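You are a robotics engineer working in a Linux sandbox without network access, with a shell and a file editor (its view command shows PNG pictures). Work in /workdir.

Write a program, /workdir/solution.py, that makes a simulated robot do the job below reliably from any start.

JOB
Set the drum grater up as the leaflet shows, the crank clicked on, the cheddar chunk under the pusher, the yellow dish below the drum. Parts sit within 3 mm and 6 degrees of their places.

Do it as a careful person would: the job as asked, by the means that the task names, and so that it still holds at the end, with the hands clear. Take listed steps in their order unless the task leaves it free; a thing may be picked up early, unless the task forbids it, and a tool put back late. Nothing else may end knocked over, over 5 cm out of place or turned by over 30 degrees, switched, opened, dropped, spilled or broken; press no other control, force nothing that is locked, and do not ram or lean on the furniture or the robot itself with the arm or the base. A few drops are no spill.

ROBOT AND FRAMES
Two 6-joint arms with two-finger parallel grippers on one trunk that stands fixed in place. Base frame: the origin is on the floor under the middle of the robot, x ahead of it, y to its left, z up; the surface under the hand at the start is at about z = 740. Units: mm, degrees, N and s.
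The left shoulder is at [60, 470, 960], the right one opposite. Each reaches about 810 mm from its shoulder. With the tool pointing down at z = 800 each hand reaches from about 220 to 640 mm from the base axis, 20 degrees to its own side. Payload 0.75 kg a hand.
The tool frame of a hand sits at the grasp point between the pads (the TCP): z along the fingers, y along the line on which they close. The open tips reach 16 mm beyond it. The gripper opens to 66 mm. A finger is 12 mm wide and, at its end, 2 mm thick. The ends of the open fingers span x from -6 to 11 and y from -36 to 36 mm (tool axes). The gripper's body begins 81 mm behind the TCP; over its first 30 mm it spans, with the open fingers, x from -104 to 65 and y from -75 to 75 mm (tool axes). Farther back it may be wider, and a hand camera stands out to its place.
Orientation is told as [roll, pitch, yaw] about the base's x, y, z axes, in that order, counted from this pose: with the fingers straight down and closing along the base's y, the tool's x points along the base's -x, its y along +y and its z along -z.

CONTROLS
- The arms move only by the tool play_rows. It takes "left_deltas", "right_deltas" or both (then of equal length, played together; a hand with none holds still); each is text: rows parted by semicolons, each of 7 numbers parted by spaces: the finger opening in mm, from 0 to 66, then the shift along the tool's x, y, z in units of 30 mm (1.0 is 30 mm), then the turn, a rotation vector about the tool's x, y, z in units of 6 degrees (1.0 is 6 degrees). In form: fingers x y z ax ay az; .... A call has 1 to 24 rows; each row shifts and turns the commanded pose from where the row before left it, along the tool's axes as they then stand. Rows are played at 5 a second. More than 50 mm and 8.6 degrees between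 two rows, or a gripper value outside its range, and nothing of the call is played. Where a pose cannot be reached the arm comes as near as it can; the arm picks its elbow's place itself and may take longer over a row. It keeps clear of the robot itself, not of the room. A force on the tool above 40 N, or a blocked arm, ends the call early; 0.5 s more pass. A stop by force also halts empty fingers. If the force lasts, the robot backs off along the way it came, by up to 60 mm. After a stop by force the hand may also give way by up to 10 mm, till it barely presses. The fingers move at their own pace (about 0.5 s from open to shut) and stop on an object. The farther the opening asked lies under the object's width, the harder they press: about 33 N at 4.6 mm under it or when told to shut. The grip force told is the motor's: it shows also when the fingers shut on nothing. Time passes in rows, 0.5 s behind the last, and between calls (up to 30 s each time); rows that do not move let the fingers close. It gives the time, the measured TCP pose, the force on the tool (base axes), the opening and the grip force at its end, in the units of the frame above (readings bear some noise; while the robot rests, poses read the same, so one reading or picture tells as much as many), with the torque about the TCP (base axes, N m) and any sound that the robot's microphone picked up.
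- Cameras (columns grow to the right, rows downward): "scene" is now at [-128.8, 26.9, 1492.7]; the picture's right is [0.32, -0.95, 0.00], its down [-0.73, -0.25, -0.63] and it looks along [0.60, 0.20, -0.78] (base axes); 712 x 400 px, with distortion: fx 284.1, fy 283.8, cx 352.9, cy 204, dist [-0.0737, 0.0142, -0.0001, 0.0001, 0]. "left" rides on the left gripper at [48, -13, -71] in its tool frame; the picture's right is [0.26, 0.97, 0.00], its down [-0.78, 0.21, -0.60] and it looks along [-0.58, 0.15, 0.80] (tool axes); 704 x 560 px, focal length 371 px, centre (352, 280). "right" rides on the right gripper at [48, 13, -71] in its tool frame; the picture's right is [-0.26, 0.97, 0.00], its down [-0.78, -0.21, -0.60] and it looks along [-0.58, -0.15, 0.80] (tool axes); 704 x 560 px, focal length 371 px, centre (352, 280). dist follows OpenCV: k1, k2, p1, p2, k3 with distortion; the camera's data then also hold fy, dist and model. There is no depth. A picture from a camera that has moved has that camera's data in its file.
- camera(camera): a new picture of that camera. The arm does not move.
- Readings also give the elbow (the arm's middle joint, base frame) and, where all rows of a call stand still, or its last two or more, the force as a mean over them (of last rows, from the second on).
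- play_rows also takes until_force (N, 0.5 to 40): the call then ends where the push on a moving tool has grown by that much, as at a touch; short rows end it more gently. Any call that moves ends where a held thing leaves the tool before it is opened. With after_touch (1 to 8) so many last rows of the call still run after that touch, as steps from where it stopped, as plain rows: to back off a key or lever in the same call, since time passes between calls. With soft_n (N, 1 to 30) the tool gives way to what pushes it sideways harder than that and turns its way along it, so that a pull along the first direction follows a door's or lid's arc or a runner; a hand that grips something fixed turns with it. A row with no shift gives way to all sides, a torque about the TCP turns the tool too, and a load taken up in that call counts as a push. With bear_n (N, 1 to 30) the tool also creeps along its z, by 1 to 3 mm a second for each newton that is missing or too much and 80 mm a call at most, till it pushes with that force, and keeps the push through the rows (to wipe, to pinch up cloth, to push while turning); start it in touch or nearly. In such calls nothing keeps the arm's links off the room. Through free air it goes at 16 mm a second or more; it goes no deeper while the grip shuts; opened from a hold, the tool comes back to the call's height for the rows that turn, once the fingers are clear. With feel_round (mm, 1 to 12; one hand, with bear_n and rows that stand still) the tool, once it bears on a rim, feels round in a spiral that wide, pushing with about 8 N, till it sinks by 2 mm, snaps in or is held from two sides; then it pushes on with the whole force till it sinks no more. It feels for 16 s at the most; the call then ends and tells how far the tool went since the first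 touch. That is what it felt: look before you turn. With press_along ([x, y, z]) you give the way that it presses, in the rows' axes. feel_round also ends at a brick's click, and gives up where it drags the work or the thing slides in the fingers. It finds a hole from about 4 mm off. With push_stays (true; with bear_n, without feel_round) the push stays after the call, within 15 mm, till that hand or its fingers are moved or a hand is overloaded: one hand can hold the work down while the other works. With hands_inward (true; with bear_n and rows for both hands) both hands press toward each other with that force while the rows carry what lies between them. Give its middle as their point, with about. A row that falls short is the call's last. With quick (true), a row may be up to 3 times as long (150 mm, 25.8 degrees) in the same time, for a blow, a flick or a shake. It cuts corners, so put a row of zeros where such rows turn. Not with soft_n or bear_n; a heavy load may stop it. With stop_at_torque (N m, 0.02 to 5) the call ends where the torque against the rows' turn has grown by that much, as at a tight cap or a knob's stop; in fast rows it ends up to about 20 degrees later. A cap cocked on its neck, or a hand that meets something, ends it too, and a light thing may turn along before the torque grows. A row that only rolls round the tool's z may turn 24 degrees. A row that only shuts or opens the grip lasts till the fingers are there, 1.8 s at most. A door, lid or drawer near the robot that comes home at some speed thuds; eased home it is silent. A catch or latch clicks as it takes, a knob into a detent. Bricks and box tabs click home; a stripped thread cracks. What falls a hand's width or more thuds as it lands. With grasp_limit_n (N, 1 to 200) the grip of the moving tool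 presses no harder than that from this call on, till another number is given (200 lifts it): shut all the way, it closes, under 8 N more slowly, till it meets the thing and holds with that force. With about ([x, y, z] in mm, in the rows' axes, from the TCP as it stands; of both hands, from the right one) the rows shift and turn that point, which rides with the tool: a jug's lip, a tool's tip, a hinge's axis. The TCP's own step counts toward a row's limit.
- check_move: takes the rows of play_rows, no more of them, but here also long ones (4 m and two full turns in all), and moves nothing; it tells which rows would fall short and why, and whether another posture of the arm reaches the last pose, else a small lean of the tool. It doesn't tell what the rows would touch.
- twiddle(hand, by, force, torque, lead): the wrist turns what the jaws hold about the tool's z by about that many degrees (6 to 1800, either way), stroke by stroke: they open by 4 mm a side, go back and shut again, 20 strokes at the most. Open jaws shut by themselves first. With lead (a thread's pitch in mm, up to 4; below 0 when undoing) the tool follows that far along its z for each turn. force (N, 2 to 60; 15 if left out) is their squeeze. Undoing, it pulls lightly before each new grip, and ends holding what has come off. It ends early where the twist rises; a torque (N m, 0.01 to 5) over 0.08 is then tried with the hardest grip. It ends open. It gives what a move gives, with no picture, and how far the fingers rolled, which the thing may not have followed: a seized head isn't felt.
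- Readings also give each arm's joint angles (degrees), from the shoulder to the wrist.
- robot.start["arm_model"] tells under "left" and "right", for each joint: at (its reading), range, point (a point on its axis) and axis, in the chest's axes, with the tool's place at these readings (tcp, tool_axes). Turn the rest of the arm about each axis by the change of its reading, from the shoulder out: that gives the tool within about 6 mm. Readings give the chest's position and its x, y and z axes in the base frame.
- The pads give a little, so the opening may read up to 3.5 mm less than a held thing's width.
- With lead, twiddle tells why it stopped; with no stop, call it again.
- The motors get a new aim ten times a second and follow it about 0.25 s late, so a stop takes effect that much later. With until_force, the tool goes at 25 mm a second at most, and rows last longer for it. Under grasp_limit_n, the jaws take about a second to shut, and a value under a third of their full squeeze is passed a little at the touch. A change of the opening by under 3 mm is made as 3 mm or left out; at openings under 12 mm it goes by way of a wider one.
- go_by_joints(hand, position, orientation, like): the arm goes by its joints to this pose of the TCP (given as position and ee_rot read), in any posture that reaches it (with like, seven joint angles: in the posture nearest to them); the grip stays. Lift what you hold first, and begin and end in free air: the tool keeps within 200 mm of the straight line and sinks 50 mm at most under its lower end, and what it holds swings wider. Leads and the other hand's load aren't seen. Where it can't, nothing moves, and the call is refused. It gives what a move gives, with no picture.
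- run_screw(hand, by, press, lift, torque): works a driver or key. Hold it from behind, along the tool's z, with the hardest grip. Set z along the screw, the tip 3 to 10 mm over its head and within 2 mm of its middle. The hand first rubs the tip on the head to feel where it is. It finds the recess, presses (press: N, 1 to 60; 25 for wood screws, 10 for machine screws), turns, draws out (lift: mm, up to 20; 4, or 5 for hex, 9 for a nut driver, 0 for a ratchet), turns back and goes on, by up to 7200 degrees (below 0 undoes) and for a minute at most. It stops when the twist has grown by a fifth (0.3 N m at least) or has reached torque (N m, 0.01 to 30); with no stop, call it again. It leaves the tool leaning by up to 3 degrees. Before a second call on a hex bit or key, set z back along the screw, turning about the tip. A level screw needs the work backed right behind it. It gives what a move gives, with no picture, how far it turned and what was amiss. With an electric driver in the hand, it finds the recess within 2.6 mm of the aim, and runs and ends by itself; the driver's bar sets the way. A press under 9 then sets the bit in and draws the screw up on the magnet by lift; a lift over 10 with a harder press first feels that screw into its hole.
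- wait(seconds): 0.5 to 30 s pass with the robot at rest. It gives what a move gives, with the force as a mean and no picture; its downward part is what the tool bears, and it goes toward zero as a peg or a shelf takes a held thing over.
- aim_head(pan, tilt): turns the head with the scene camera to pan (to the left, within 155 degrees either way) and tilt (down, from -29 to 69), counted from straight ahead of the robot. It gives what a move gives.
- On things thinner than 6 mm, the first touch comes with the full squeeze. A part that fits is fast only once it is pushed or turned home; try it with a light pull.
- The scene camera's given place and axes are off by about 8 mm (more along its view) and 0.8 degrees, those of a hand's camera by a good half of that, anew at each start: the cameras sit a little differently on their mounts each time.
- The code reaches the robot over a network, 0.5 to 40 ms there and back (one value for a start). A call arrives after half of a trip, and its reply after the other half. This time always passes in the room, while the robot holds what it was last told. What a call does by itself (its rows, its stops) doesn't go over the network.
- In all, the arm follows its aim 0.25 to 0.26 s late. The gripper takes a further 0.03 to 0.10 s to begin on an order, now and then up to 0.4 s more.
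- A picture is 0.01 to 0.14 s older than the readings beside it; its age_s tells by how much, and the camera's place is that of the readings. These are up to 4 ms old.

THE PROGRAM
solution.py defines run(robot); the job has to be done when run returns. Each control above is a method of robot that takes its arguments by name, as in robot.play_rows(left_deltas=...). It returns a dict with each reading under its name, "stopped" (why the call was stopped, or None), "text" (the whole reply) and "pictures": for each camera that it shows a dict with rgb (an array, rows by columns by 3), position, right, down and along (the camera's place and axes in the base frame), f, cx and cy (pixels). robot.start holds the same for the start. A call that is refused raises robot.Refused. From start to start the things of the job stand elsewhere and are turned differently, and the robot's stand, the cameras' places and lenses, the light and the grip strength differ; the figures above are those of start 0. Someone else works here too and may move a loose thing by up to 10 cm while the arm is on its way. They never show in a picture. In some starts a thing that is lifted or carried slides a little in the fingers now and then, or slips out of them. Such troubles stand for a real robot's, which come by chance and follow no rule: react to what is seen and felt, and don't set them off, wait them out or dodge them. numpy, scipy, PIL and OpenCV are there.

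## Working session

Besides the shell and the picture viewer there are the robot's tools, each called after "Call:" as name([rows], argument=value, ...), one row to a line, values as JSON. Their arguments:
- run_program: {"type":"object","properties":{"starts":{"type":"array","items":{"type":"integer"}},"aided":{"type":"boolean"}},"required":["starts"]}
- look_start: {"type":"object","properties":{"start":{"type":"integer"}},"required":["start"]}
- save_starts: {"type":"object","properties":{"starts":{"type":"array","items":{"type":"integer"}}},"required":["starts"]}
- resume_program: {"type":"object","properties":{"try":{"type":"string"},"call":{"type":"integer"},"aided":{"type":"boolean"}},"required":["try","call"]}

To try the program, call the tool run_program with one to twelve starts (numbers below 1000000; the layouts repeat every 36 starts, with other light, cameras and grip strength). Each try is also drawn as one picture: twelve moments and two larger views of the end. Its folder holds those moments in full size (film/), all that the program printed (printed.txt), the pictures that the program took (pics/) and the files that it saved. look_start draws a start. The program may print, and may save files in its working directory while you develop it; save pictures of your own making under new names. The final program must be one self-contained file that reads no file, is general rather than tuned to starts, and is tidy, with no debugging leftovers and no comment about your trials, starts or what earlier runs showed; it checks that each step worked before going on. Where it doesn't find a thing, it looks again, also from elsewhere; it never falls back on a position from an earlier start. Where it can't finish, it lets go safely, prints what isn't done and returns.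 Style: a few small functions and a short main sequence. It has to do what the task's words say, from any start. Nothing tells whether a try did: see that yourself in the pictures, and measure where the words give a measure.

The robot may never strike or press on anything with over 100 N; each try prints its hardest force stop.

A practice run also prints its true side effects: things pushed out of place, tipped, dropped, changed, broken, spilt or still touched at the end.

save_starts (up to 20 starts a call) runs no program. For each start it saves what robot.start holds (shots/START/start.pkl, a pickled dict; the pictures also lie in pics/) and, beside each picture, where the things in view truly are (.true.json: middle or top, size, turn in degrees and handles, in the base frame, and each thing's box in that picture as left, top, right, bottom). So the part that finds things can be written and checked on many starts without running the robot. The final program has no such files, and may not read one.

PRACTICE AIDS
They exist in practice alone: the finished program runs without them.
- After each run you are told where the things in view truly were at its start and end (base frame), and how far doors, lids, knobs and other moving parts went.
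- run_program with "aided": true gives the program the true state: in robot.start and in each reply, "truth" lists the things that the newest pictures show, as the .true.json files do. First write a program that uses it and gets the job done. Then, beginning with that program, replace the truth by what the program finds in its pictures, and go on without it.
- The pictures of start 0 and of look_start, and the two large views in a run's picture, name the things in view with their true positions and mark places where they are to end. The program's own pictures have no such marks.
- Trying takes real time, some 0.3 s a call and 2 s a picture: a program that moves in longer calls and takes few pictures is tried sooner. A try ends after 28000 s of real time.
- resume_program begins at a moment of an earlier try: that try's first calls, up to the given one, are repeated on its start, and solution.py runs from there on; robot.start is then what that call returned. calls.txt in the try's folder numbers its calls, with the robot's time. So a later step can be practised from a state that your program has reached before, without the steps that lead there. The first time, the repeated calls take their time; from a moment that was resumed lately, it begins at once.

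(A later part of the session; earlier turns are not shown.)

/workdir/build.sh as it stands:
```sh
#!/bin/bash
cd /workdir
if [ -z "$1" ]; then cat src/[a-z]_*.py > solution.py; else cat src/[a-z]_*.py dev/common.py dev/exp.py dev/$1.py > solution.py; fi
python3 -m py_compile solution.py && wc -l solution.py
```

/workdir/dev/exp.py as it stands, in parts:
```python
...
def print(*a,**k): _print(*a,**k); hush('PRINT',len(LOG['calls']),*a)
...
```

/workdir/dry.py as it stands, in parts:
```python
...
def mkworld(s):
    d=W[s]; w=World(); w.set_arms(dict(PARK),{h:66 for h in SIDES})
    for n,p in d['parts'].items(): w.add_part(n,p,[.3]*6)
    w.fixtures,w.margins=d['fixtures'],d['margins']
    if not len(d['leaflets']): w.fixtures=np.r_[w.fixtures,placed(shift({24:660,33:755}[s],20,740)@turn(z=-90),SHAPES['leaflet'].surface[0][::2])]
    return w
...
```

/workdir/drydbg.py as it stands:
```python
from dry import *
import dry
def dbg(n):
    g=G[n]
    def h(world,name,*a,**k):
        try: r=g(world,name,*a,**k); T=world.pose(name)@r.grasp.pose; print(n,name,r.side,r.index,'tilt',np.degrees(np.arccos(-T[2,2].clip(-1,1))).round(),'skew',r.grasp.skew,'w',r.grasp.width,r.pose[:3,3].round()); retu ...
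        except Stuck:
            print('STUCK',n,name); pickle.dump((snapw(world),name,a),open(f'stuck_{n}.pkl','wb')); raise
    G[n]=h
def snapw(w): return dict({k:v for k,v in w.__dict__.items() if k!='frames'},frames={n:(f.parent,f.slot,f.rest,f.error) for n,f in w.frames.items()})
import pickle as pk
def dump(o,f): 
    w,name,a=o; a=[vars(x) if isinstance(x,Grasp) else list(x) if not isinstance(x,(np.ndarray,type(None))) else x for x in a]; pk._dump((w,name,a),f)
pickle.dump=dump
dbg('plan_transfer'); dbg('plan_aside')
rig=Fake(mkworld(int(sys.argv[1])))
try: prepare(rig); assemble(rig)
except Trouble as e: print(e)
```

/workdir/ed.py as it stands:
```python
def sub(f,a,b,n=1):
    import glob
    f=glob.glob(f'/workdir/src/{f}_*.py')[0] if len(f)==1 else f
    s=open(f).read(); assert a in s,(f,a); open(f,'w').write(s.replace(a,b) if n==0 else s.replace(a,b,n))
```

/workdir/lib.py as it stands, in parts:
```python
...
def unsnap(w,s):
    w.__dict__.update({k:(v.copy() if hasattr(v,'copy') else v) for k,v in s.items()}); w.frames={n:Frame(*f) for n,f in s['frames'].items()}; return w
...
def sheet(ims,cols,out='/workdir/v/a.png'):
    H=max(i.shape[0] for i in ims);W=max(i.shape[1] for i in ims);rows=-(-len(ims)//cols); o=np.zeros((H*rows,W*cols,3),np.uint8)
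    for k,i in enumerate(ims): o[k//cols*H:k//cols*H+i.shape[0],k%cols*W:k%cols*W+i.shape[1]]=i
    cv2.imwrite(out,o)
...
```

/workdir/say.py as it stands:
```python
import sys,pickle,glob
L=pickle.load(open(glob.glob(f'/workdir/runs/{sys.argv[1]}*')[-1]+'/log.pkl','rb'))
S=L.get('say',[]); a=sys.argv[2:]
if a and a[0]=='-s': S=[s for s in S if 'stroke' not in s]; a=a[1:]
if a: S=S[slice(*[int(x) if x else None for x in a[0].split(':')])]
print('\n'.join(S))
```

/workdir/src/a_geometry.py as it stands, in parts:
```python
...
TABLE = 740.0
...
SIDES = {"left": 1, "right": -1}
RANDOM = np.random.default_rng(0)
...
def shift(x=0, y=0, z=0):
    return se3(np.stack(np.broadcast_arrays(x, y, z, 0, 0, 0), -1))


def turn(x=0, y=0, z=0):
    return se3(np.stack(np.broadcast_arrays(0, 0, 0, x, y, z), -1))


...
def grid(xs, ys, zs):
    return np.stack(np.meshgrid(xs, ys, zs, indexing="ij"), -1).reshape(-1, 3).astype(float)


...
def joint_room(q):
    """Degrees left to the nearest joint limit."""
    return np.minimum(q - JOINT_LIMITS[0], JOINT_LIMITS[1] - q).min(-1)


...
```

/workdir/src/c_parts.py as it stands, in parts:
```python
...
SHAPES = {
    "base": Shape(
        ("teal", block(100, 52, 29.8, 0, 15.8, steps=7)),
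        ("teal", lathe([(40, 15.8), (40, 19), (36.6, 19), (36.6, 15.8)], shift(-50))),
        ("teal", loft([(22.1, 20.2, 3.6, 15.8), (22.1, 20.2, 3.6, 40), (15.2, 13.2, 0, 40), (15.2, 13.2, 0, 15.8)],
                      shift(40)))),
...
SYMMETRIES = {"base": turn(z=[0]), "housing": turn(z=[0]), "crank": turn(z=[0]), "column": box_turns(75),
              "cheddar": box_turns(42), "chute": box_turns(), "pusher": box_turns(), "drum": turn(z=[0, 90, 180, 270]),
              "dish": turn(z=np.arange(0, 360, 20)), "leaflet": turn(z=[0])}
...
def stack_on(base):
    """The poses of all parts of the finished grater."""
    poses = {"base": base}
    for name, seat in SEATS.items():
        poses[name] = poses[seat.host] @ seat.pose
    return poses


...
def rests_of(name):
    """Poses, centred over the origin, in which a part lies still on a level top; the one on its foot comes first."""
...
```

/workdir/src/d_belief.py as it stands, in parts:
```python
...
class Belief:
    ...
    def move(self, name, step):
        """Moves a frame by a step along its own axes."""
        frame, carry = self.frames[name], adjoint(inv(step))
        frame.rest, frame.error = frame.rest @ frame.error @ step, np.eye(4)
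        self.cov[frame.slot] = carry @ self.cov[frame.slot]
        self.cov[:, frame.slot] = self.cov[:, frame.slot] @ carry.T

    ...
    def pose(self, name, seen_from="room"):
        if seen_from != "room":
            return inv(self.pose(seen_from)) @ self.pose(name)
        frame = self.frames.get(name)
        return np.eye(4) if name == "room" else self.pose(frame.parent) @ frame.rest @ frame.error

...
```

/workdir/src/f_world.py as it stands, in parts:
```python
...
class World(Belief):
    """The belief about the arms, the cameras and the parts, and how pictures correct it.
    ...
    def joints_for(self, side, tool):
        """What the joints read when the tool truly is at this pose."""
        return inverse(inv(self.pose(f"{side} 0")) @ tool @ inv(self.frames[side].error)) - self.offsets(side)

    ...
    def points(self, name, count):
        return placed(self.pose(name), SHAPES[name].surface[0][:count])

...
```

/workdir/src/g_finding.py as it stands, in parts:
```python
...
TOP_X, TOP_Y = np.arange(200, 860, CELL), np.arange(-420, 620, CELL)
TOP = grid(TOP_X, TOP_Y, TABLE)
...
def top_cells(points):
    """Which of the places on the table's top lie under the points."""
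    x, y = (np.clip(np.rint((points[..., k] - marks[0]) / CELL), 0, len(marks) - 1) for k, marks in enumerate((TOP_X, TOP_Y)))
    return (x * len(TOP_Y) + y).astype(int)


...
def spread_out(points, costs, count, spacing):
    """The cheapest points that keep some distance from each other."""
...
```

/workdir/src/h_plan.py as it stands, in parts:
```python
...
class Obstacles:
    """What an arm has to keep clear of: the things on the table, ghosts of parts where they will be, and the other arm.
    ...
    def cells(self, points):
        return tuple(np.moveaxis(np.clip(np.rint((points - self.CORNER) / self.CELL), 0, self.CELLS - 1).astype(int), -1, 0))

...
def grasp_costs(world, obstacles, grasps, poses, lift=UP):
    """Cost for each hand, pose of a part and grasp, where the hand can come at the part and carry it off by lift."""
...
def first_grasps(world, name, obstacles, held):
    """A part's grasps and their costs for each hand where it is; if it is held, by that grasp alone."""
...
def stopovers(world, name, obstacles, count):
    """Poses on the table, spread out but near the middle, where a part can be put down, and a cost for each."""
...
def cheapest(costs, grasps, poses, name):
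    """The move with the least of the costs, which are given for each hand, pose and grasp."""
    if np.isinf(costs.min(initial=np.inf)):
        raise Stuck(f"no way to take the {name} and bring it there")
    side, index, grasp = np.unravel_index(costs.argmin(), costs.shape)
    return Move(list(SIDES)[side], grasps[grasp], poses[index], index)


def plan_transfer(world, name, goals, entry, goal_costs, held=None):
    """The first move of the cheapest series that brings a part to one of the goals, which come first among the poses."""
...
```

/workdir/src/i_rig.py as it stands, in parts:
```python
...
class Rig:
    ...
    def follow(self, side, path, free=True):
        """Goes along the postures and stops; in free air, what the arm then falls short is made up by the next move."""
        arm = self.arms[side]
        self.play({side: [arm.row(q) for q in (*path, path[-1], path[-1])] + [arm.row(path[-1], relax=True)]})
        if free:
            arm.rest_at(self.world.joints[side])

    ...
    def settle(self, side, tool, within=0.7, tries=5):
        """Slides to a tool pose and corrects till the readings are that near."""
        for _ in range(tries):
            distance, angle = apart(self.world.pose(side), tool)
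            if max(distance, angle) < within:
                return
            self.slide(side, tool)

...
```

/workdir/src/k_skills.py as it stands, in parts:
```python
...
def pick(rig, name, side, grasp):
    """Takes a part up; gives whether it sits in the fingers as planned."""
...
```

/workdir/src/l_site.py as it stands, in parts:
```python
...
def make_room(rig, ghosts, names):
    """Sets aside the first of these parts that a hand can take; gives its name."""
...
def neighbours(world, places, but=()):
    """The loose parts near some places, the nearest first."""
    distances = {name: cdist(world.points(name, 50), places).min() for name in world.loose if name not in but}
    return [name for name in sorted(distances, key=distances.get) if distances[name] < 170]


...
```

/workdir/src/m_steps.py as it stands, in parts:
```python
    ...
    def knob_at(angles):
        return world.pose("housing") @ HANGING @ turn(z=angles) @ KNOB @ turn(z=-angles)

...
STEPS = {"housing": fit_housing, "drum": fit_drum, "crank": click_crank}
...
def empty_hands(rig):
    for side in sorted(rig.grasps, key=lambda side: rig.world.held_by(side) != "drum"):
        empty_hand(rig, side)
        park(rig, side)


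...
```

```bash
cd /workdir && sed -i "s/print('STUCK',n,name); pickle.dump/print('STUCK',n,name); os.path.exists(f'stuck_{n}.pkl') or pickle.dump/" drydbg.py && rm -f stuck_*.pkl; OMP_NUM_THREADS=1 timeout 100 python3 drydbg.py 28 | head -16; cat > t.py <<'E'
from lib import *
s,name,a=pickle.load(open('stuck_plan_transfer.pkl','rb')); w=unsnap(World(),s); goals,entry,goal_costs,held=a
print({n:w.pose(n)[:3,3].round() for n in w.parts})
ob=Obstacles(w,[name]); grasps,pick=first_grasps(w,name,ob,None)
direct=grasp_costs(w,ob,grasps[grasps.seats],goals,entry)+goal_costs[...,None]
print('pick',np.isfinite(pick).sum(1),'direct',np.isfinite(direct).any(1).sum(1),direct.min())
for count in (10,24,60):
    t=time.time(); stops,costs=stopovers(w,name,ob,count); 
    fin=np.flatnonzero(grasps.seats)[np.isfinite(direct).any((0,1))]
    c2=grasp_costs(w,ob,grasps[fin],stops); good=np.isfinite(c2[1]).any(1)
    c1=grasp_costs(w,ob,grasps[np.isfinite(pick[0])],stops[good])
    print(count,len(stops),len(np.unique(stops[:,:2,3].round(-1),axis=0)),'take again',good.sum(),'put',np.isfinite(c1[0]).any(1).sum(),np.isfinite(c1[0]).any(0).sum(),time.time()-t)
room=np.minimum(ob.rough[ob.cells(TOP[:,None]+np.outer([15,50],[0,0,1]))].min(1),w.margins+15).reshape(len(TOP_X),-1)
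cv2.imwrite('v/a.png',cv2.resize((room.clip(0,100)*2.5*(room>0.6*SHAPES[name].radius+15)).astype(np.uint8)[::-1,::-1],None,fx=4,fy=4))
E
python3 t.py
```

```text
{'base': array([485.,  11., 740.]), 'housing': array([475.,  50., 811.]), 'dish': array([376., 180., 740.]), 'drum': array([536., 340., 740.]), 'crank': array([ 586., -142.,  752.]), 'cheddar': array([ 374., -102.,  740.]), 'pusher': array([ 536., -126.,  740.]), 'column': array([475.,  50., 756.]), 'chute': array([518., 247., 740.])}
pick [365   0] direct [  0 288] 1.141450242804152
10 427 75 take again 4 put 0 0 0.7163610458374023
24 1125 240 take again 14 put 0 0 2.0075013637542725
60 2375 507 take again 16 put 0 0 4.387641191482544
```

```bash
cd /workdir && cat > t.py <<'E'
from lib import *
s,name,a=pickle.load(open('stuck_plan_transfer.pkl','rb')); w=unsnap(World(),s); goals,entry,goal_costs,held=a
ob=Obstacles(w,[name]); grasps,pick=first_grasps(w,name,ob,None)
direct=grasp_costs(w,ob,grasps[grasps.seats],goals,entry)+goal_costs[...,None]
fin=np.flatnonzero(grasps.seats)[np.isfinite(direct).any((0,1))]
print(len(grasps.cost),np.unique(np.degrees(np.arccos(grasps.pose[fin,2,2].clip(-1,1))).round(),return_counts=True))
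stops,costs=stopovers(w,name,ob,24); 
c2=grasp_costs(w,ob,grasps[fin],stops); good=np.isfinite(c2[1]).any(1)
c1=grasp_costs(w,ob,grasps,stops[good])
for P,c in zip(stops[good],np.swapaxes(c1,0,1)): print(P[:3,3].round(),np.degrees(np.arctan2(P[1,2],P[0,2])).round(),np.isfinite(c).sum(1), np.isfinite(c[:,~grasps.seats]).sum(1))
up=stops[:,2,2]>.9; c3=grasp_costs(w,ob,grasps,stops[up][::6])
for P,c in zip(stops[up][::6],np.swapaxes(c3,0,1)):
    if np.isfinite(c).any(1).all(): print('up',P[:3,3].round(),np.isfinite(c).sum(1),(np.isfinite(c[1])&np.isfinite(c1[1]).any(0)).sum())
t=time.time()
for k in range(3):
  try: m=plan_transfer(w,name,goals,entry,goal_costs); print(m.side,m.pose[:3,3],time.time()-t)
  except Stuck: print('stuck',time.time()-t)
E
python3 t.py
```

```text
2136 (array([ 15.,  30.,  45.,  60.,  75.,  90., 105.]), array([24, 48, 48, 48, 48, 48, 24]))
[598. -13. 768.] 20.0 [0 1] [0 0]
[598. -13. 768.] 20.0 [0 1] [0 0]
[598. -13. 768.] 20.0 [0 1] [0 0]
[598. -13. 768.] 20.0 [0 1] [0 0]
[ 632. -117.  768.] -10.0 [0 3] [0 1]
[ 663. -114.  768.] 50.0 [0 5] [0 0]
[ 663. -114.  768.] 50.0 [0 5] [0 0]
[ 663. -114.  768.] 50.0 [0 5] [0 0]
[ 663. -114.  768.] 50.0 [0 5] [0 0]
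[ 689. -126.  768.] 80.0 [0 1] [0 0]
[ 689. -126.  768.] 80.0 [0 1] [0 0]
[ 689. -126.  768.] 80.0 [0 1] [0 0]
[ 689. -126.  768.] 80.0 [0 1] [0 0]
[ 688. -127.  768.] 20.0 [0 2] [0 0]
[ 688. -127.  768.] 20.0 [0 2] [0 0]
[ 688. -127.  768.] 20.0 [0 2] [0 0]
[ 688. -127.  768.] 20.0 [0 2] [0 0]
[ 705. -150.  768.] 50.0 [0 2] [0 0]
[ 705. -150.  768.] 50.0 [0 2] [0 0]
[ 705. -150.  768.] 50.0 [0 2] [0 0]
[ 705. -150.  768.] 50.0 [0 2] [0 0]
stuck 7.458226442337036
stuck 13.900465250015259
stuck 20.391584873199463
```

```bash
cd /workdir && cat > t.py <<'E'
from dry import *
ims=[]
s,name,a=pickle.load(open('stuck_plan_transfer.pkl','rb')); ws=[unsnap(World(),s)]+[mkworld(k) for k in (9,28,33,4,24)]
for w in ws:
    ob=Obstacles(w,[])
    im=np.zeros((len(TOP_X),len(TOP_Y),3),np.uint8); im[...,0]=(w.margins>0).reshape(len(TOP_X),-1)*120
    ok={}
    for h in SIDES:
        T=shift(*(TOP+[0,0,30]).T)@turn(z=-40*SIDES[h])@turn(y=180-35); ok[h]=(joint_room(w.joints_for(h,T))>6).reshape(len(TOP_X),-1)
    im[...,1]=ok['left']*70+ok['right']*70
    im=cv2.resize(im,None,fx=3,fy=3,interpolation=0)
    for p,c in [(w.fixtures[w.fixtures[:,2]<800],(0,0,255))]+[(w.points(n,600),(255,255,255)) for n in w.parts]:
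        for x,y,_ in p: cv2.circle(im,(int((y-TOP_Y[0])/2),int((x-TOP_X[0])/2)),0,c)
    im=im[::-1,::-1].copy()
    for n in w.parts: x,y,_=w.points(n,50).mean(0); cv2.putText(im,n[:3],(im.shape[1]-int((y-TOP_Y[0])/2),im.shape[0]-int((x-TOP_X[0])/2)),0,.4,(0,255,255))
    ims.append(im)
sheet(ims,2)
print([int(TOP[(mkworld(k).margins>0)&(np.abs(TOP[:,1])<4),0].min()) for k in range(36)])
E
python3 t.py
```

```text
[290, 290, 236, 290, 236, 284, 284, 236, 290, 338, 236, 236, 284, 236, 236, 236, 290, 284, 236, 236, 236, 284, 290, 224, 236, 242, 236, 284, 338, 236, 236, 236, 284, 338, 236, 236]
```

View /workdir/v/a.png

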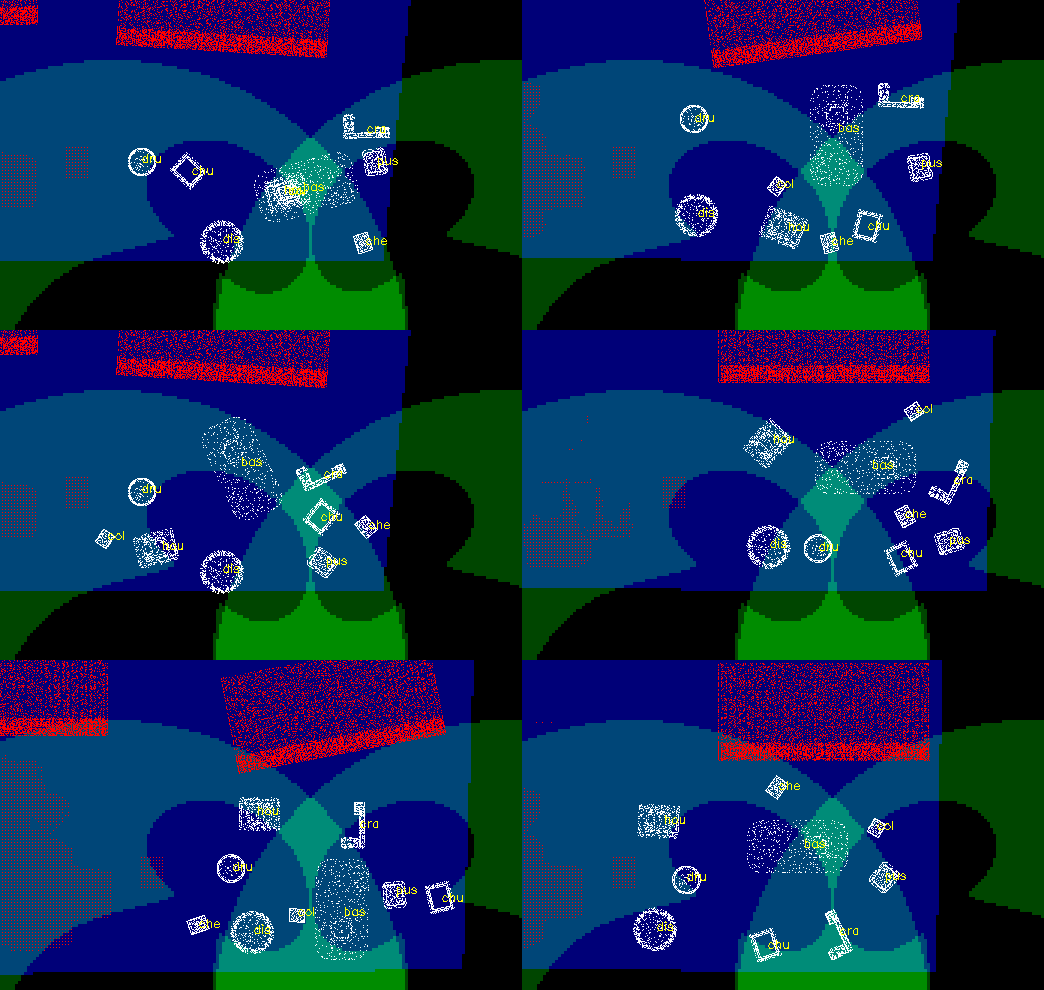

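```bash
cd /workdir && cat > t.py <<'E'
from ed import sub
sub('h','''DECK_EDGE = np.array([182, 838])
''','''MIDDLE = np.array([360, 0, TABLE])
DECK_EDGE = np.array([182, 838])
''')
sub('h','''def stopovers(world, name, obstacles, count):
    """Poses on the table, spread out but near the middle, where a part can be put down, and a cost for each."""
''','''def stopovers(world, name, obstacles, count, place_costs):
    """Poses, spread over the cheapest places on the table, in which a part can be put down, and a cost for each."""
''')
sub('h','''    costs = norm(TOP[:, :2] - [360, 0], axis=1) / 110 + (70 - np.minimum(room, 70)) / 18
    spots = spread_out(TOP, np.where(room < 0.6 * shape.radius + 15, np.inf, costs), count, 55)
    rests = (rests_of(name)[:, None] @ SYMMETRIES[name]).reshape(-1, 4, 4)
''','''    costs = place_costs + (70 - np.minimum(room, 70)) / 18
    spots = spread_out(TOP, np.where(room < 0.45 * shape.radius + 15, np.inf, costs), count, 50)
    rests = (rests_of(name)[:, None] @ SYMMETRIES[name][:1 if name == "drum" else None]).reshape(-1, 4, 4)
''')
sub('h','''    poses = shift(*spots.T)[:, None, None] @ turn(z=np.arange(0, 360, 30) + RANDOM.uniform(0, 30))[:, None] @ rests
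''','''    turns = turn(z=np.arange(0, 360, 12 if name == "drum" else 24) + RANDOM.uniform(0, 24, (len(spots), 1)))
    poses = shift(*spots.T)[:, None, None] @ turns[:, :, None] @ rests
''')
sub('h','stopovers(world, name, around, spots)','stopovers(world, name, around, spots, norm(TOP - MIDDLE, axis=1) / 110)')
sub('h','''    """The move that puts a part down where it is clear of the ghosts, and can be taken again once they are real."""''',
'''    """The move that puts a part down away from the middle, clear of the ghosts, and in reach once these are real."""''')
sub('h','''    stops, costs = stopovers(world, name, later, 16)
    return cheapest(pick[:, None, some] + grasp_costs(world, later, grasps[some], stops) + costs[:, None], grasps[some], stops, name)
''','''    places = np.maximum(200 - norm(TOP - MIDDLE, axis=1), 0) / 50 + norm(TOP - world.pose(name)[:3, 3], axis=1) / 200
    for spots in (16, 60):
        stops, stop_costs = stopovers(world, name, later, spots, places + np.maximum(TOP[:, 0] - 560, 0) / 30)
        costs = pick[:, None, some] + grasp_costs(world, later, grasps[some], stops) + stop_costs[:, None]
        if costs.min(initial=np.inf) < np.inf:
            break
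    return cheapest(costs, grasps[some], stops, name)
''')
sub('l','''    for x, y, heading in grid([400, 425, 450, 475], [-40, -10, 20, 50], [-105, -90, -75, 75, 90, 105]):
''','''    edge = MIDDLE[0] - world.margins[top_cells(MIDDLE)]
    for x, y, heading in grid(np.arange(edge + 175, 541, 25), [-40, -10, 20, 50], [-105, -90, -75, 75, 90, 105]):
''')
sub('m','''    world = rig.world
    for _ in range(24):
''','''    world, moved = rig.world, []
    for _ in range(24):
''')
sub('m','''                STEPS.get(name, fit)(rig, name)
            except Stuck:
                empty_hands(rig)
                stack = stack_on(world.pose("base"))
                places = [world.points(name, 50).mean(0), stack[name][:3, 3]]
                make_room(rig, stack.items(), neighbours(world, places, [name]) + [name] * (name in world.loose))
''','''                STEPS.get(name, fit)(rig, name)
                moved = []
            except Stuck:
                if rig.grasps:
                    empty_hands(rig)
                else:
                    moved.append(clear_for(rig, name, moved))
''')
sub('m','''def finished(world):''','''def clear_for(rig, name, moved):
    """Sets aside a part that may keep the hands from taking the named one or bringing it to its seat; gives its name."""
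    world, stack = rig.world, stack_on(rig.world.pose("base"))
    free = first_grasps(world, name, Obstacles(world, [name]), None)[1].min() < np.inf
    places = [MIDDLE, stack[name][:3, 3]] if free else [world.points(name, 50).mean(0)]
    return make_room(rig, stack.items(), neighbours(world, places, [name, *moved]) + [name] * (name in world.loose))


def finished(world):''')
E
python3 t.py;  export OMP_NUM_THREADS=1; (python3 dry.py 28 33 2 3 8 > d0.txt 2>&1 &  python3 dry.py 9 10 20 35 15 16 > d1.txt 2>&1; wait); cat d0.txt d1.txt
```

```text
28 619,157,25 ok craR> chuL> DRAG(530,50,-90) | colL houL druL druL craR craR craR TURN cheR cheL chuL pusL disL calls 363 24s
33 584,-103,-90 ok | colR houL houR druL druL druL craR craR craR cheR cheR chuR pusR disL calls 338 17s
2 527,181,94 ok craR> cheL> DRAG(531,50,90) | colL houL druL druR craR craL craL cheL chuL pusL disL disR calls 355 20s
3 516,48,-74 ok DRAG(508,50,-90) | colL houL houL druL druL craR craR craR cheL chuL pusR disL calls 317 15s
8 574,-31,-78 ok DRAG(532,-40,-90) | colR houL houR druL druL craR craR cheL chuR pusR disL calls 304 15s
9 629,-6,0 ok colL> DRAG(510,11,98) | colL houL druL druL druR craR craL craL cheL chuL pusR disL disR calls 356 38s
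10 529,55,14 ok DRAG(481,50,90) | colL houL druL druL craR craL TURN cheR chuR pusR disR calls 301 16s
20 501,8,-2 ok DRAG(456,-40,-90) | colL houL druL druL craR craR craR TURN cheL chuR pusR disL calls 314 21s
35 417,73,164 ok | colR houL druR druR craR craL craL craL cheR chuR pusR disL calls 307 13s
15 489,0,-89 ok | colL houL houL druL druL craL craL craR cheL chuL pusR disL calls 306 13s
16 474,77,102 ok | colL houL druL druL druR craL craL craL cheR cheL chuR pusL disL disR calls 339 16s
```

```bash
cd /workdir && cat > t.py <<'E'
from ed import sub
sub('m','''    rig.follow(side, world.joints_for(side, knob_at(np.linspace(start, 0, int(abs(start) / 4) + 3)) @ move.grasp.pose), False)
''','''    tools = knob_at(np.linspace(start, 0, int(abs(start) / 4) + 3)) @ move.grasp.pose
    rig.follow(side, world.joints_for(side, tools))
    rig.settle(side, tools[-1], 0.8, 3)
''')
E
python3 t.py; ./build.sh main
```

```text
2203 solution.py
```

Call:
run_program(starts=[74,81,100,76])

```text
start 74: the program ran to its end; ended at 1559 s after 637 calls; force stops 1, the hardest at 40 N; side effects: gr crank is still touched; picture: runs/029_start74/film.png
truly, at the start (base frame, mm): grater base middle [530.0, 141.0, 760.0], turned 94.0 degrees; grater column middle [391.0, 38.0, 777.0], turned -13.0 degrees; grater housing middle [541.0, 327.0, 790.0], turned -136.0 degrees; shredding drum middle [379.0, 144.0, 795.0], turned -59.0 degrees; cheddar chunk middle [574.0, -14.0, 761.0], turned -144.0 degrees; feed chute middle [302.0, -73.0, 770.0], turned 70.0 degrees; food pusher middle [397.0, -160.0, 773.0], turned 174.0 degrees; yellow dish middle [318.0, 355.0, 761.0], turned -83.0 degrees; grater crank middle [486.0, -71.0, 752.0], turned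 -94.0 degrees; cinnamon tin middle [435.0, 420.0, 748.0], turned 0.0 degrees
truly, at the end (base frame, mm): grater base middle [555.0, 72.0, 760.0], turned 99.0 degrees; grater column middle [548.0, 111.0, 793.0], turned -81.0 degrees; grater housing middle [544.0, 175.0, 820.0], turned 102.0 degrees; shredding drum middle [548.0, 176.0, 821.0], turned -81.0 degrees; cheddar chunk middle [470.0, -136.0, 761.0], turned -48.0 degrees; feed chute middle [302.0, -73.0, 770.0], turned 70.0 degrees; food pusher middle [397.0, -160.0, 773.0], turned 174.0 degrees; yellow dish middle [318.0, 355.0, 761.0], turned -83.0 degrees; grater crank middle [508.0, 201.0, 876.0], turned -173.0 degrees; leaflet middle [750.0, 62.0, 873.0], turned -95.0 degrees; cinnamon tin middle [435.0, 420.0, 748.0], turned 0.0 degrees; yellow mailer right inner wall middle [391.0, 527.0, 741.0], turned to 0.0 degrees (shut 90.0, open 0.0); yellow mailer right wall top middle [391.0, 559.0, 741.0], turned to 0.0 degrees (shut 90.0, open 0.0); yellow mailer right back ear middle [473.0, 601.0, 741.0], turned to 0.0 degrees (shut 90.0, open 0.0); yellow mailer right lid wing middle [556.0, 611.0, 741.0], turned to 0.0 degrees (shut 90.0, open 0.0); yellow mailer right outer wall middle [391.0, 592.0, 741.0], turned to -0.0 degrees (shut 90.0, open 0.0)
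truly, parts that move: yellow mailer right inner wall turns from 90 (shut) to 0 (open) degrees: 0 at the start, 0 to 0 on the way, 0 at the end; yellow mailer right wall top turns from 90 (shut) to 0 (open) degrees: 0 at the start, 0 to 0 on the way, 0 at the end; yellow mailer right outer wall turns from 90 (shut) to 0 (open) degrees: -0 at the start, -0 to -0 on the way, -0 at the end; yellow mailer right back ear turns from 90 (shut) to 0 (open) degrees: 0 at the start, 0 to 0 on the way, 0 at the end; yellow mailer right front ear turns from 90 (shut) to 0 (open) degrees: -0 at the start, -0 to -0 on the way, -0 at the end; yellow mailer right lid wing turns from 90 (shut) to 0 (open) degrees: 0 at the start, 0 to 0 on the way, 0 at the end
Looking again: stopped in row 12 (left hand): the force on the tool passed its limit at 40 N (the readings are from after the stop); the commanded pose is now the measured one.
Looking again: cannot make out the crank.
Looking again: the crank is not where it was.
Looking again: the crank is not where it was.
Looking again: the crank is not where it was.
Looking again: the crank is not where it was.
Looking again: the crank is not where it was.
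Looking again: the crank is not where it was.
Looking again: cannot make out the drum and the crank.
Looking again: no way to take the crank and bring it there.
Looking again: no way to take the crank and bring it there.
Looking again: no way to take the crank and bring it there.
Looking again: no way to take the crank and bring it there.
Looking again: no way to take the crank and bring it there.
Looking again: no way to take the crank and bring it there.
Looking again: no way to take the crank and bring it there.
Not done: crank, cheddar, chute, pusher, dish

start 81: the program ran to its end; ended at 210 s after 71 calls; force stops 0; side effects: none; picture: runs/029_start81/film.png
truly, at the start (base frame, mm): grater base middle [589.0, -6.0, 760.0], turned 0.0 degrees; grater column middle [487.0, 115.0, 777.0], turned -38.0 degrees; grater housing middle [405.0, 102.0, 790.0], turned -112.0 degrees; shredding drum middle [622.0, 280.0, 795.0], turned -91.0 degrees; cheddar chunk middle [374.0, 9.0, 761.0], turned 16.0 degrees; feed chute middle [408.0, -67.0, 770.0], turned -14.0 degrees; food pusher middle [525.0, -171.0, 773.0], turned -170.0 degrees; yellow dish middle [429.0, 275.0, 761.0], turned 111.0 degrees; grater crank middle [669.0, -133.0, 752.0], turned 88.0 degrees
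truly, at the end (base frame, mm): grater base middle [589.0, -6.0, 760.0], turned 0.0 degrees; grater column middle [487.0, 115.0, 777.0], turned -38.0 degrees; grater housing middle [405.0, 102.0, 790.0], turned -112.0 degrees; shredding drum middle [622.0, 280.0, 795.0], turned -91.0 degrees; cheddar chunk middle [374.0, 9.0, 761.0], turned 16.0 degrees; feed chute middle [408.0, -67.0, 770.0], turned -14.0 degrees; food pusher middle [525.0, -171.0, 773.0], turned -170.0 degrees; yellow dish middle [429.0, 275.0, 761.0], turned 111.0 degrees; grater crank middle [669.0, -133.0, 752.0], turned 88.0 degrees; cinnamon tin middle [535.0, 420.0, 748.0], turned 0.0 degrees; yellow mailer right inner wall middle [490.0, 527.0, 741.0], turned to 0.0 degrees (shut 90.0, open 0.0); yellow mailer right wall top middle [490.0, 559.0, 741.0], turned to 0.0 degrees (shut 90.0, open 0.0); yellow mailer right front ear middle [408.0, 602.0, 741.0], turned to -0.0 degrees (shut 90.0, open 0.0); yellow mailer right outer wall middle [490.0, 592.0, 741.0], turned to -0.0 degrees (shut 90.0, open 0.0); yellow mailer right back ear middle [572.0, 602.0, 741.0], turned to 0.0 degrees (shut 90.0, open 0.0)
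truly, parts that move: yellow mailer right inner wall turns from 90 (shut) to 0 (open) degrees: 0 at the start, 0 to 0 on the way, 0 at the end; yellow mailer right wall top turns from 90 (shut) to 0 (open) degrees: 0 at the start, 0 to 0 on the way, 0 at the end; yellow mailer right front ear turns from 90 (shut) to 0 (open) degrees: -0 at the start, -0 to -0 on the way, -0 at the end; yellow mailer right outer wall turns from 90 (shut) to 0 (open) degrees: -0 at the start, -0 to -0 on the way, -0 at the end; yellow mailer right back ear turns from 90 (shut) to 0 (open) degrees: 0 at the start, 0 to 0 on the way, 0 at the end; yellow mailer right lid wing turns from 90 (shut) to 0 (open) degrees: 0 at the start, 0 to 0 on the way, 0 at the end; yellow mailer front wall turns from 90 (shut) to 0 (open) degrees: 0 at the start, 0 to 0 on the way, 0 at the end
  return _methods._mean(a, axis=axis, dtype=dtype,
  ret = um.true_divide(
Traceback (most recent call last):
  File "solution.py", line 2156, in run
    try: dev(spy)
         ~~~^^^^^
  File "solution.py", line 2203, in dev
    def dev(robot): main_run(robot)
                    ~~~~~~~~^^^^^^^
  File "solution.py", line 2109, in run
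    if not set_up_grater(rig):
           ~~~~~~~~~~~~~^^^^^
  File "solution.py", line 2094, in set_up_grater
    survey(rig)
    ~~~~~~^^^^^
  File "solution.py", line 2165, in g
    r=f(*a,**k); after(r,*a,**k); return r
  File "solution.py", line 1537, in survey
    missing = Survey(rig.world, overview(rig, scatter)).find_parts()
  File "solution.py", line 1095, in find_parts
    found = self.locate(name, None if world.parts else 1, least=FOUND + 0.08 * seated)
  File "solution.py", line 1043, in locate
    for pose in self.candidates(name, searched):
                ~~~~~~~~~~~~~~~^^^^^^^^^^^^^^^^
  File "solution.py", line 1032, in candidates
    poses, scores, probes = np.concatenate(poses), np.concatenate(scores), shape.centre + 0.5 * shape.radius * np.eye(3)
                            ~~~~~~~~~~~~~~^^^^^^^
ValueError: need at least one array to concatenate

start 100: the program ran to its end; ended at 209 s after 69 calls; force stops 0; side effects: none; picture: runs/029_start100/film.png
truly, at the start (base frame, mm): grater base middle [583.0, 140.0, 760.0], turned 25.0 degrees; grater column middle [442.0, 414.0, 777.0], turned 146.0 degrees; grater housing middle [423.0, 312.0, 790.0], turned -76.0 degrees; shredding drum middle [536.0, 340.0, 795.0], turned -174.0 degrees; cheddar chunk middle [466.0, -108.0, 761.0], turned 40.0 degrees; feed chute middle [486.0, -19.0, 770.0], turned -40.0 degrees; food pusher middle [395.0, -21.0, 773.0], turned 52.0 degrees; yellow dish middle [376.0, 180.0, 761.0], turned -111.0 degrees; grater crank middle [577.0, -18.0, 752.0], turned 115.0 degrees; cinnamon tin middle [535.0, 470.0, 748.0], turned 0.0 degrees; yellow mailer right inner wall middle [491.0, 577.0, 741.0], turned to 0.0 degrees (shut 90.0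, open 0.0)
truly, at the end (base frame, mm): grater base middle [583.0, 140.0, 760.0], turned 25.0 degrees; grater column middle [442.0, 414.0, 777.0], turned 146.0 degrees; grater housing middle [423.0, 312.0, 790.0], turned -76.0 degrees; shredding drum middle [536.0, 340.0, 795.0], turned -174.0 degrees; cheddar chunk middle [466.0, -108.0, 761.0], turned 40.0 degrees; feed chute middle [486.0, -19.0, 770.0], turned -40.0 degrees; food pusher middle [395.0, -21.0, 773.0], turned 52.0 degrees; yellow dish middle [376.0, 180.0, 761.0], turned -111.0 degrees; grater crank middle [577.0, -18.0, 752.0], turned 115.0 degrees; cinnamon tin middle [535.0, 470.0, 748.0], turned 0.0 degrees; yellow mailer right inner wall middle [491.0, 577.0, 741.0], turned to 0.0 degrees (shut 90.0, open 0.0); yellow mailer right wall top middle [491.0, 609.0, 741.0], turned to 0.0 degrees (shut 90.0, open 0.0); yellow mailer right front ear middle [408.0, 651.0, 741.0], turned to -0.0 degrees (shut 90.0, open 0.0); yellow mailer right outer wall middle [491.0, 642.0, 741.0], turned to -0.0 degrees (shut 90.0, open 0.0)
truly, parts that move: yellow mailer right inner wall turns from 90 (shut) to 0 (open) degrees: 0 at the start, 0 to 0 on the way, 0 at the end; yellow mailer right wall top turns from 90 (shut) to 0 (open) degrees: 0 at the start, 0 to 0 on the way, 0 at the end; yellow mailer right front ear turns from 90 (shut) to 0 (open) degrees: -0 at the start, -0 to -0 on the way, -0 at the end; yellow mailer right outer wall turns from 90 (shut) to 0 (open) degrees: -0 at the start, -0 to -0 on the way, -0 at the end; yellow mailer right back ear turns from 90 (shut) to 0 (open) degrees: 0 at the start, 0 to 0 on the way, 0 at the end; yellow mailer right lid wing turns from 90 (shut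) to 0 (open) degrees: 0 at the start, 0 to 0 on the way, 0 at the end
  return _methods._mean(a, axis=axis, dtype=dtype,
  ret = um.true_divide(
Traceback (most recent call last):
  File "solution.py", line 2156, in run
    try: dev(spy)
         ~~~^^^^^
  File "solution.py", line 2203, in dev
    def dev(robot): main_run(robot)
                    ~~~~~~~~^^^^^^^
  File "solution.py", line 2109, in run
    if not set_up_grater(rig):
           ~~~~~~~~~~~~~^^^^^
  File "solution.py", line 2094, in set_up_grater
    survey(rig)
    ~~~~~~^^^^^
  File "solution.py", line 2165, in g
    r=f(*a,**k); after(r,*a,**k); return r
  File "solution.py", line 1537, in survey
    missing = Survey(rig.world, overview(rig, scatter)).find_parts()
  File "solution.py", line 1095, in find_parts
    found = self.locate(name, None if world.parts else 1, least=FOUND + 0.08 * seated)
  File "solution.py", line 1043, in locate
    for pose in self.candidates(name, searched):
                ~~~~~~~~~~~~~~~^^^^^^^^^^^^^^^^
  File "solution.py", line 1032, in candidates
    poses, scores, probes = np.concatenate(poses), np.concatenate(scores), shape.centre + 0.5 * shape.radius * np.eye(3)
                            ~~~~~~~~~~~~~~^^^^^^^
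ValueError: need at least one array to concatenate

start 76: the program ran to its end; ended at 1870 s after 765 calls; force stops 0; side effects: none; picture: runs/029_start76/film.png
truly, at the start (base frame, mm): grater base middle [361.0, -60.0, 760.0], turned 179.0 degrees; grater column middle [349.0, 30.0, 777.0], turned -94.0 degrees; grater housing middle [552.0, 105.0, 790.0], turned 89.0 degrees; shredding drum middle [443.0, 162.0, 795.0], turned -44.0 degrees; cheddar chunk middle [330.0, 228.0, 761.0], turned -71.0 degrees; feed chute middle [385.0, -256.0, 770.0], turned 13.0 degrees; food pusher middle [390.0, -165.0, 773.0], turned -176.0 degrees; yellow dish middle [315.0, 119.0, 761.0], turned -80.0 degrees; grater crank middle [529.0, -82.0, 752.0], turned -180.0 degrees; cinnamon tin middle [435.0, 320.0, 748.0], turned 0.0 degrees; yellow mailer right inner wall middle [391.0, 427.0, 741.0], turned to 0.0 degrees (shut 90.0, open 0.0); yellow mailer right wall top middle [391.0, 459.0, 741.0], turned to 0.0 degrees (shut 90.0, open 0.0); yellow mailer right outer wall middle [391.0, 492.0, 741.0], turned to -0.0 degrees (shut 90.0, open 0.0); yellow mailer right front ear middle [308.0, 501.0, 741.0], turned to -0.0 degrees (shut 90.0, open 0.0); yellow mailer right back ear middle [473.0, 501.0, 741.0], turned to 0.0 degrees (shut 90.0, open 0.0); leaflet middle [763.0, -44.0, 873.0], turned -79.0 degrees
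truly, at the end (base frame, mm): grater base middle [361.0, -60.0, 760.0], turned 179.0 degrees; grater column middle [321.0, -59.0, 793.0], turned -1.0 degrees; grater housing middle [321.0, -60.0, 861.0], turned 179.0 degrees; shredding drum middle [321.0, -60.0, 865.0], turned -91.0 degrees; cheddar chunk middle [320.0, -57.0, 914.0], turned -1.0 degrees; feed chute middle [293.0, -191.0, 770.0], turned -121.0 degrees; food pusher middle [390.0, -165.0, 773.0], turned -176.0 degrees; yellow dish middle [315.0, 119.0, 761.0], turned -80.0 degrees; grater crank middle [257.0, -61.0, 831.0], turned -91.0 degrees; cinnamon tin middle [435.0, 320.0, 748.0], turned 0.0 degrees; yellow mailer right inner wall middle [391.0, 427.0, 741.0], turned to 0.0 degrees (shut 90.0, open 0.0); yellow mailer right wall top middle [391.0, 459.0, 741.0], turned to 0.0 degrees (shut 90.0, open 0.0); yellow mailer right outer wall middle [391.0, 492.0, 741.0], turned to -0.0 degrees (shut 90.0, open 0.0); yellow mailer right back ear middle [473.0, 501.0, 741.0], turned to 0.0 degrees (shut 90.0, open 0.0); yellow mailer right front ear middle [308.0, 501.0, 741.0], turned to -0.0 degrees (shut 90.0, open 0.0); yellow mailer right lid wing middle [556.0, 511.0, 741.0], turned to 0.0 degrees (shut 90.0, open 0.0)
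truly, parts that move: yellow mailer right inner wall turns from 90 (shut) to 0 (open) degrees: 0 at the start, 0 to 0 on the way, 0 at the end; yellow mailer right wall top turns from 90 (shut) to 0 (open) degrees: 0 at the start, 0 to 0 on the way, 0 at the end; yellow mailer right outer wall turns from 90 (shut) to 0 (open) degrees: -0 at the start, -0 to -0 on the way, -0 at the end; yellow mailer right front ear turns from 90 (shut) to 0 (open) degrees: -0 at the start, -0 to -0 on the way, -0 at the end; yellow mailer right back ear turns from 90 (shut) to 0 (open) degrees: 0 at the start, 0 to 0 on the way, 0 at the end; yellow mailer right lid wing turns from 90 (shut) to 0 (open) degrees: 0 at the start, 0 to 0 on the way, 0 at the end; yellow mailer front wall turns from 90 (shut) to 0 (open) degrees: 0 at the start, 0 to 0 on the way, 0 at the end; yellow mailer lid turns from 90 (shut) to 0 (open) degrees: -0 at the start, -0 to -0 on the way, -0 at the end
Looking again: stopped in row 6 (right hand): the held thing left the tool; the commanded pose is now the measured one.
Looking again: the crank is not where it was.
Looking again: cannot make out the cheddar.
Looking again: the chute does not go in.
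Looking again: no way to take the crank and bring it there.
Looking again: no way to take the crank and bring it there.
Looking again: no way to take the crank and bring it there.
Looking again: no way to take the crank and bring it there.
Looking again: no way to take the crank and bring it there.
Looking again: no way to take the crank and bring it there.
Looking again: no way to take the crank and bring it there.
Looking again: no way to take the crank and bring it there.
Looking again: no way to take the crank and bring it there.
Looking again: no way to take the crank and bring it there.
Looking again: no way to take the crank and bring it there.
Looking again: no way to take the crank and bring it there.
Not done: chute, pusher, dish
```

```bash
cd /workdir; for s in 81 100; do python3 say.py 029_start$s | cut -c1-200; python3 show.py 029_start$s l | cut -c1-260 | head -12; done
```

```text
0 left 
0 right 
4 scene lea0.90 lea0.82 lea0.94 lea0.54 lea0.72 lea0.82 lea0.51 bas0.62 bas0.65 bas0.43 bas0.67 bas0.37 hou0.66 hou0.66 hou0.65 hou0.64 dis0.56 dis0.26 dis0.43 dis0.31 dis0.37 dru0.63 dru0.67 che0.59 che0.32 che0.36 che0.70 che0.33 pus0.72 pus0.56 pus0.45 pus0
6 left bas0.45 bas0.69 bas0.38 bas0.37 bas0.38 hou0.74 hou0.74 hou0.47 hou0.37 dis0.65 dis0.28 dis0.45 dru0.65 dru0.69 che0.69 che0.48 pus0.94 pus0.66 pus0.26 pus0.37 pus0.92 col0.81 col0.64 col0.35 col0.30 col0.34 cra0.38 cra0.22 cra0.35 cra0.35 cra0.37 chu0.
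8 left bas0.35 bas0.98 bas0.50 bas0.81 bas0.17 che0.78 che0.78 pus0.82 pus0.39 pus0.39 pus0.84 col0.26 col0.42 col0.33 cra0.46 cra0.26 cra0.32 cra0.23 chu0.73 chu0.25 chu0.28 chu0.23 chu0.27
12 left bas0.24 bas0.67 bas0.28 bas0.27 bas0.26 dis0.89 dis0.41 dis0.39 dru0.64 dru0.68 pus0.62 pus0.54 pus0.32 pus0.64 col0.69 col0.77 col0.32 col0.21 col0.21 cra0.40 cra0.28 cra0.33 cra0.45 cra0.30 chu0.28 chu0.21 chu0.27
16 right bas0.41 bas0.77 bas0.56 bas0.74 hou0.86 hou0.68 hou0.36 hou0.34 dis0.74 dis0.42 dis0.45 dis0.46 dis0.39 dru0.75 dru0.72 che0.74 che0.45 che0.36 che0.63 che0.47 pus0.85 pus0.27 pus0.40 pus0.79 pus0.84 col0.71 col0.57 col0.37 col0.51 col0.69 cra0.42 cra
18 right bas0.56 bas0.95 bas0.52 bas0.71 bas0.22 hou0.90 hou0.90 hou0.47 hou0.60 dis0.95 dis0.38 dis0.54 dis0.32 dis0.38 dru0.73 dru0.74 che0.84 che0.55 che0.40 che0.55 che0.38 pus0.23 col0.68 col0.27 chu0.79 chu0.22
22 right bas0.25 bas0.67 bas0.48 bas0.27 bas0.22 hou0.89 hou0.73 hou0.33 hou0.43 dis0.76 dis0.38 dis0.54 dis0.54 dis0.36 dru0.90 dru0.89 che0.57 che0.43 che0.50 che0.34 che0.39 pus0.94 pus0.18 pus0.31 pus0.94 col0.78 col0.52 chu0.65 chu0.35
26 scene lea0.70 lea0.86 lea0.69 bas0.70 hou0.70 dis0.52 dru0.65 che0.66 pus0.63 col0.74 cra0.32 cra0.38 cra0.31 cra0.31 cra0.47 chu0.59 lea0.68 lea0.84 lea0.68
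28 left bas0.79 hou0.77 dis0.69 dru0.72 che0.70 pus0.93 col0.73 cra0.36 cra0.48 cra0.51 cra0.52 cra0.34 chu0.57
30 left bas0.89 che0.64 pus0.91 chu0.62

0 left 
0 right 
4 scene lea0.78 lea0.63 lea0.95 lea0.65 lea0.28 lea0.30 lea0.27 bas0.65 bas0.71 bas0.49 bas0.61 bas0.28 hou0.61 hou0.65 hou0.52 hou0.55 dis0.58 dru0.68 dru0.67 che0.74 che0.65 che0.44 che0.49 che0.44 pus0.66 pus0.38 col0.58 col0.45 col0.45 col0.38 col0.26 cra0
6 left bas0.61 bas0.74 bas0.52 bas0.57 bas0.32 hou0.84 hou0.82 hou0.59 hou0.48 dis0.80 dru0.78 dru0.74 che0.68 che0.37 che0.47 che0.51 che0.26 pus0.84 pus0.53 col0.44 col0.60 col0.39 cra0.82 cra0.81 cra0.43 chu0.72 chu0.32 chu0.44 chu0.30
8 left bas0.97 bas0.40 che0.77 che0.31 che0.43 che0.47 pus0.67 pus0.36 col0.37 col0.38 cra0.97 cra0.96 cra0.23 chu0.86 chu0.27 chu0.27 chu0.27
12 left bas0.28 bas0.76 bas0.43 bas0.34 bas0.23 hou0.92 hou0.88 hou0.37 hou0.39 dis0.84 dru0.77 dru0.74 che0.70 che0.36 che0.41 che0.41 che0.29 col0.38 col0.23 col0.37 cra0.84 cra0.83 cra0.32 cra0.41 cra0.35 chu0.72 chu0.40 chu0.38 chu0.33
16 right bas0.37 bas0.60 bas0.44 bas0.41 bas0.40 hou0.76 hou0.60 hou0.34 hou0.28 dis0.58 dru0.66 dru0.65 che0.89 che0.52 che0.37 che0.42 che0.46 pus0.71 pus0.35 col0.39 col0.41 col0.45 col0.46 cra0.63 cra0.62 cra0.38 chu0.62 chu0.37 chu0.35 chu0.29
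18 right bas0.37 bas0.69 bas0.40 bas0.50 bas0.28 hou0.86 hou0.83 hou0.56 hou0.54 dis0.73 dru0.66 dru0.64 che0.30 pus0.47 pus0.28 cra0.84 cra0.80 cra0.38 cra0.54 chu0.73 chu0.22 chu0.32
22 right bas0.34 bas0.81 bas0.44 bas0.35 bas0.40 hou0.79 hou0.60 hou0.31 hou0.30 dis0.67 che0.89 che0.53 che0.43 che0.39 che0.21 pus0.71 pus0.25 col0.32 col0.40 cra0.81 cra0.80 cra0.23 chu0.79 chu0.38 chu0.30 chu0.21
26 scene lea0.85 lea0.90 lea0.85 bas0.69 hou0.60 dis0.58 dru0.68 che0.78 pus0.62 col0.38 col0.31 col0.47 col0.23 col0.21 cra0.67 chu0.53 lea0.85 lea0.91 lea0.85
28 left bas0.73 dis0.72 che0.82 pus0.85 col0.67 col0.63 cra0.81 chu0.77
30 left bas0.97 che0.90 pus0.74 col0.22 col0.23 cra0.80 chu0.82
```

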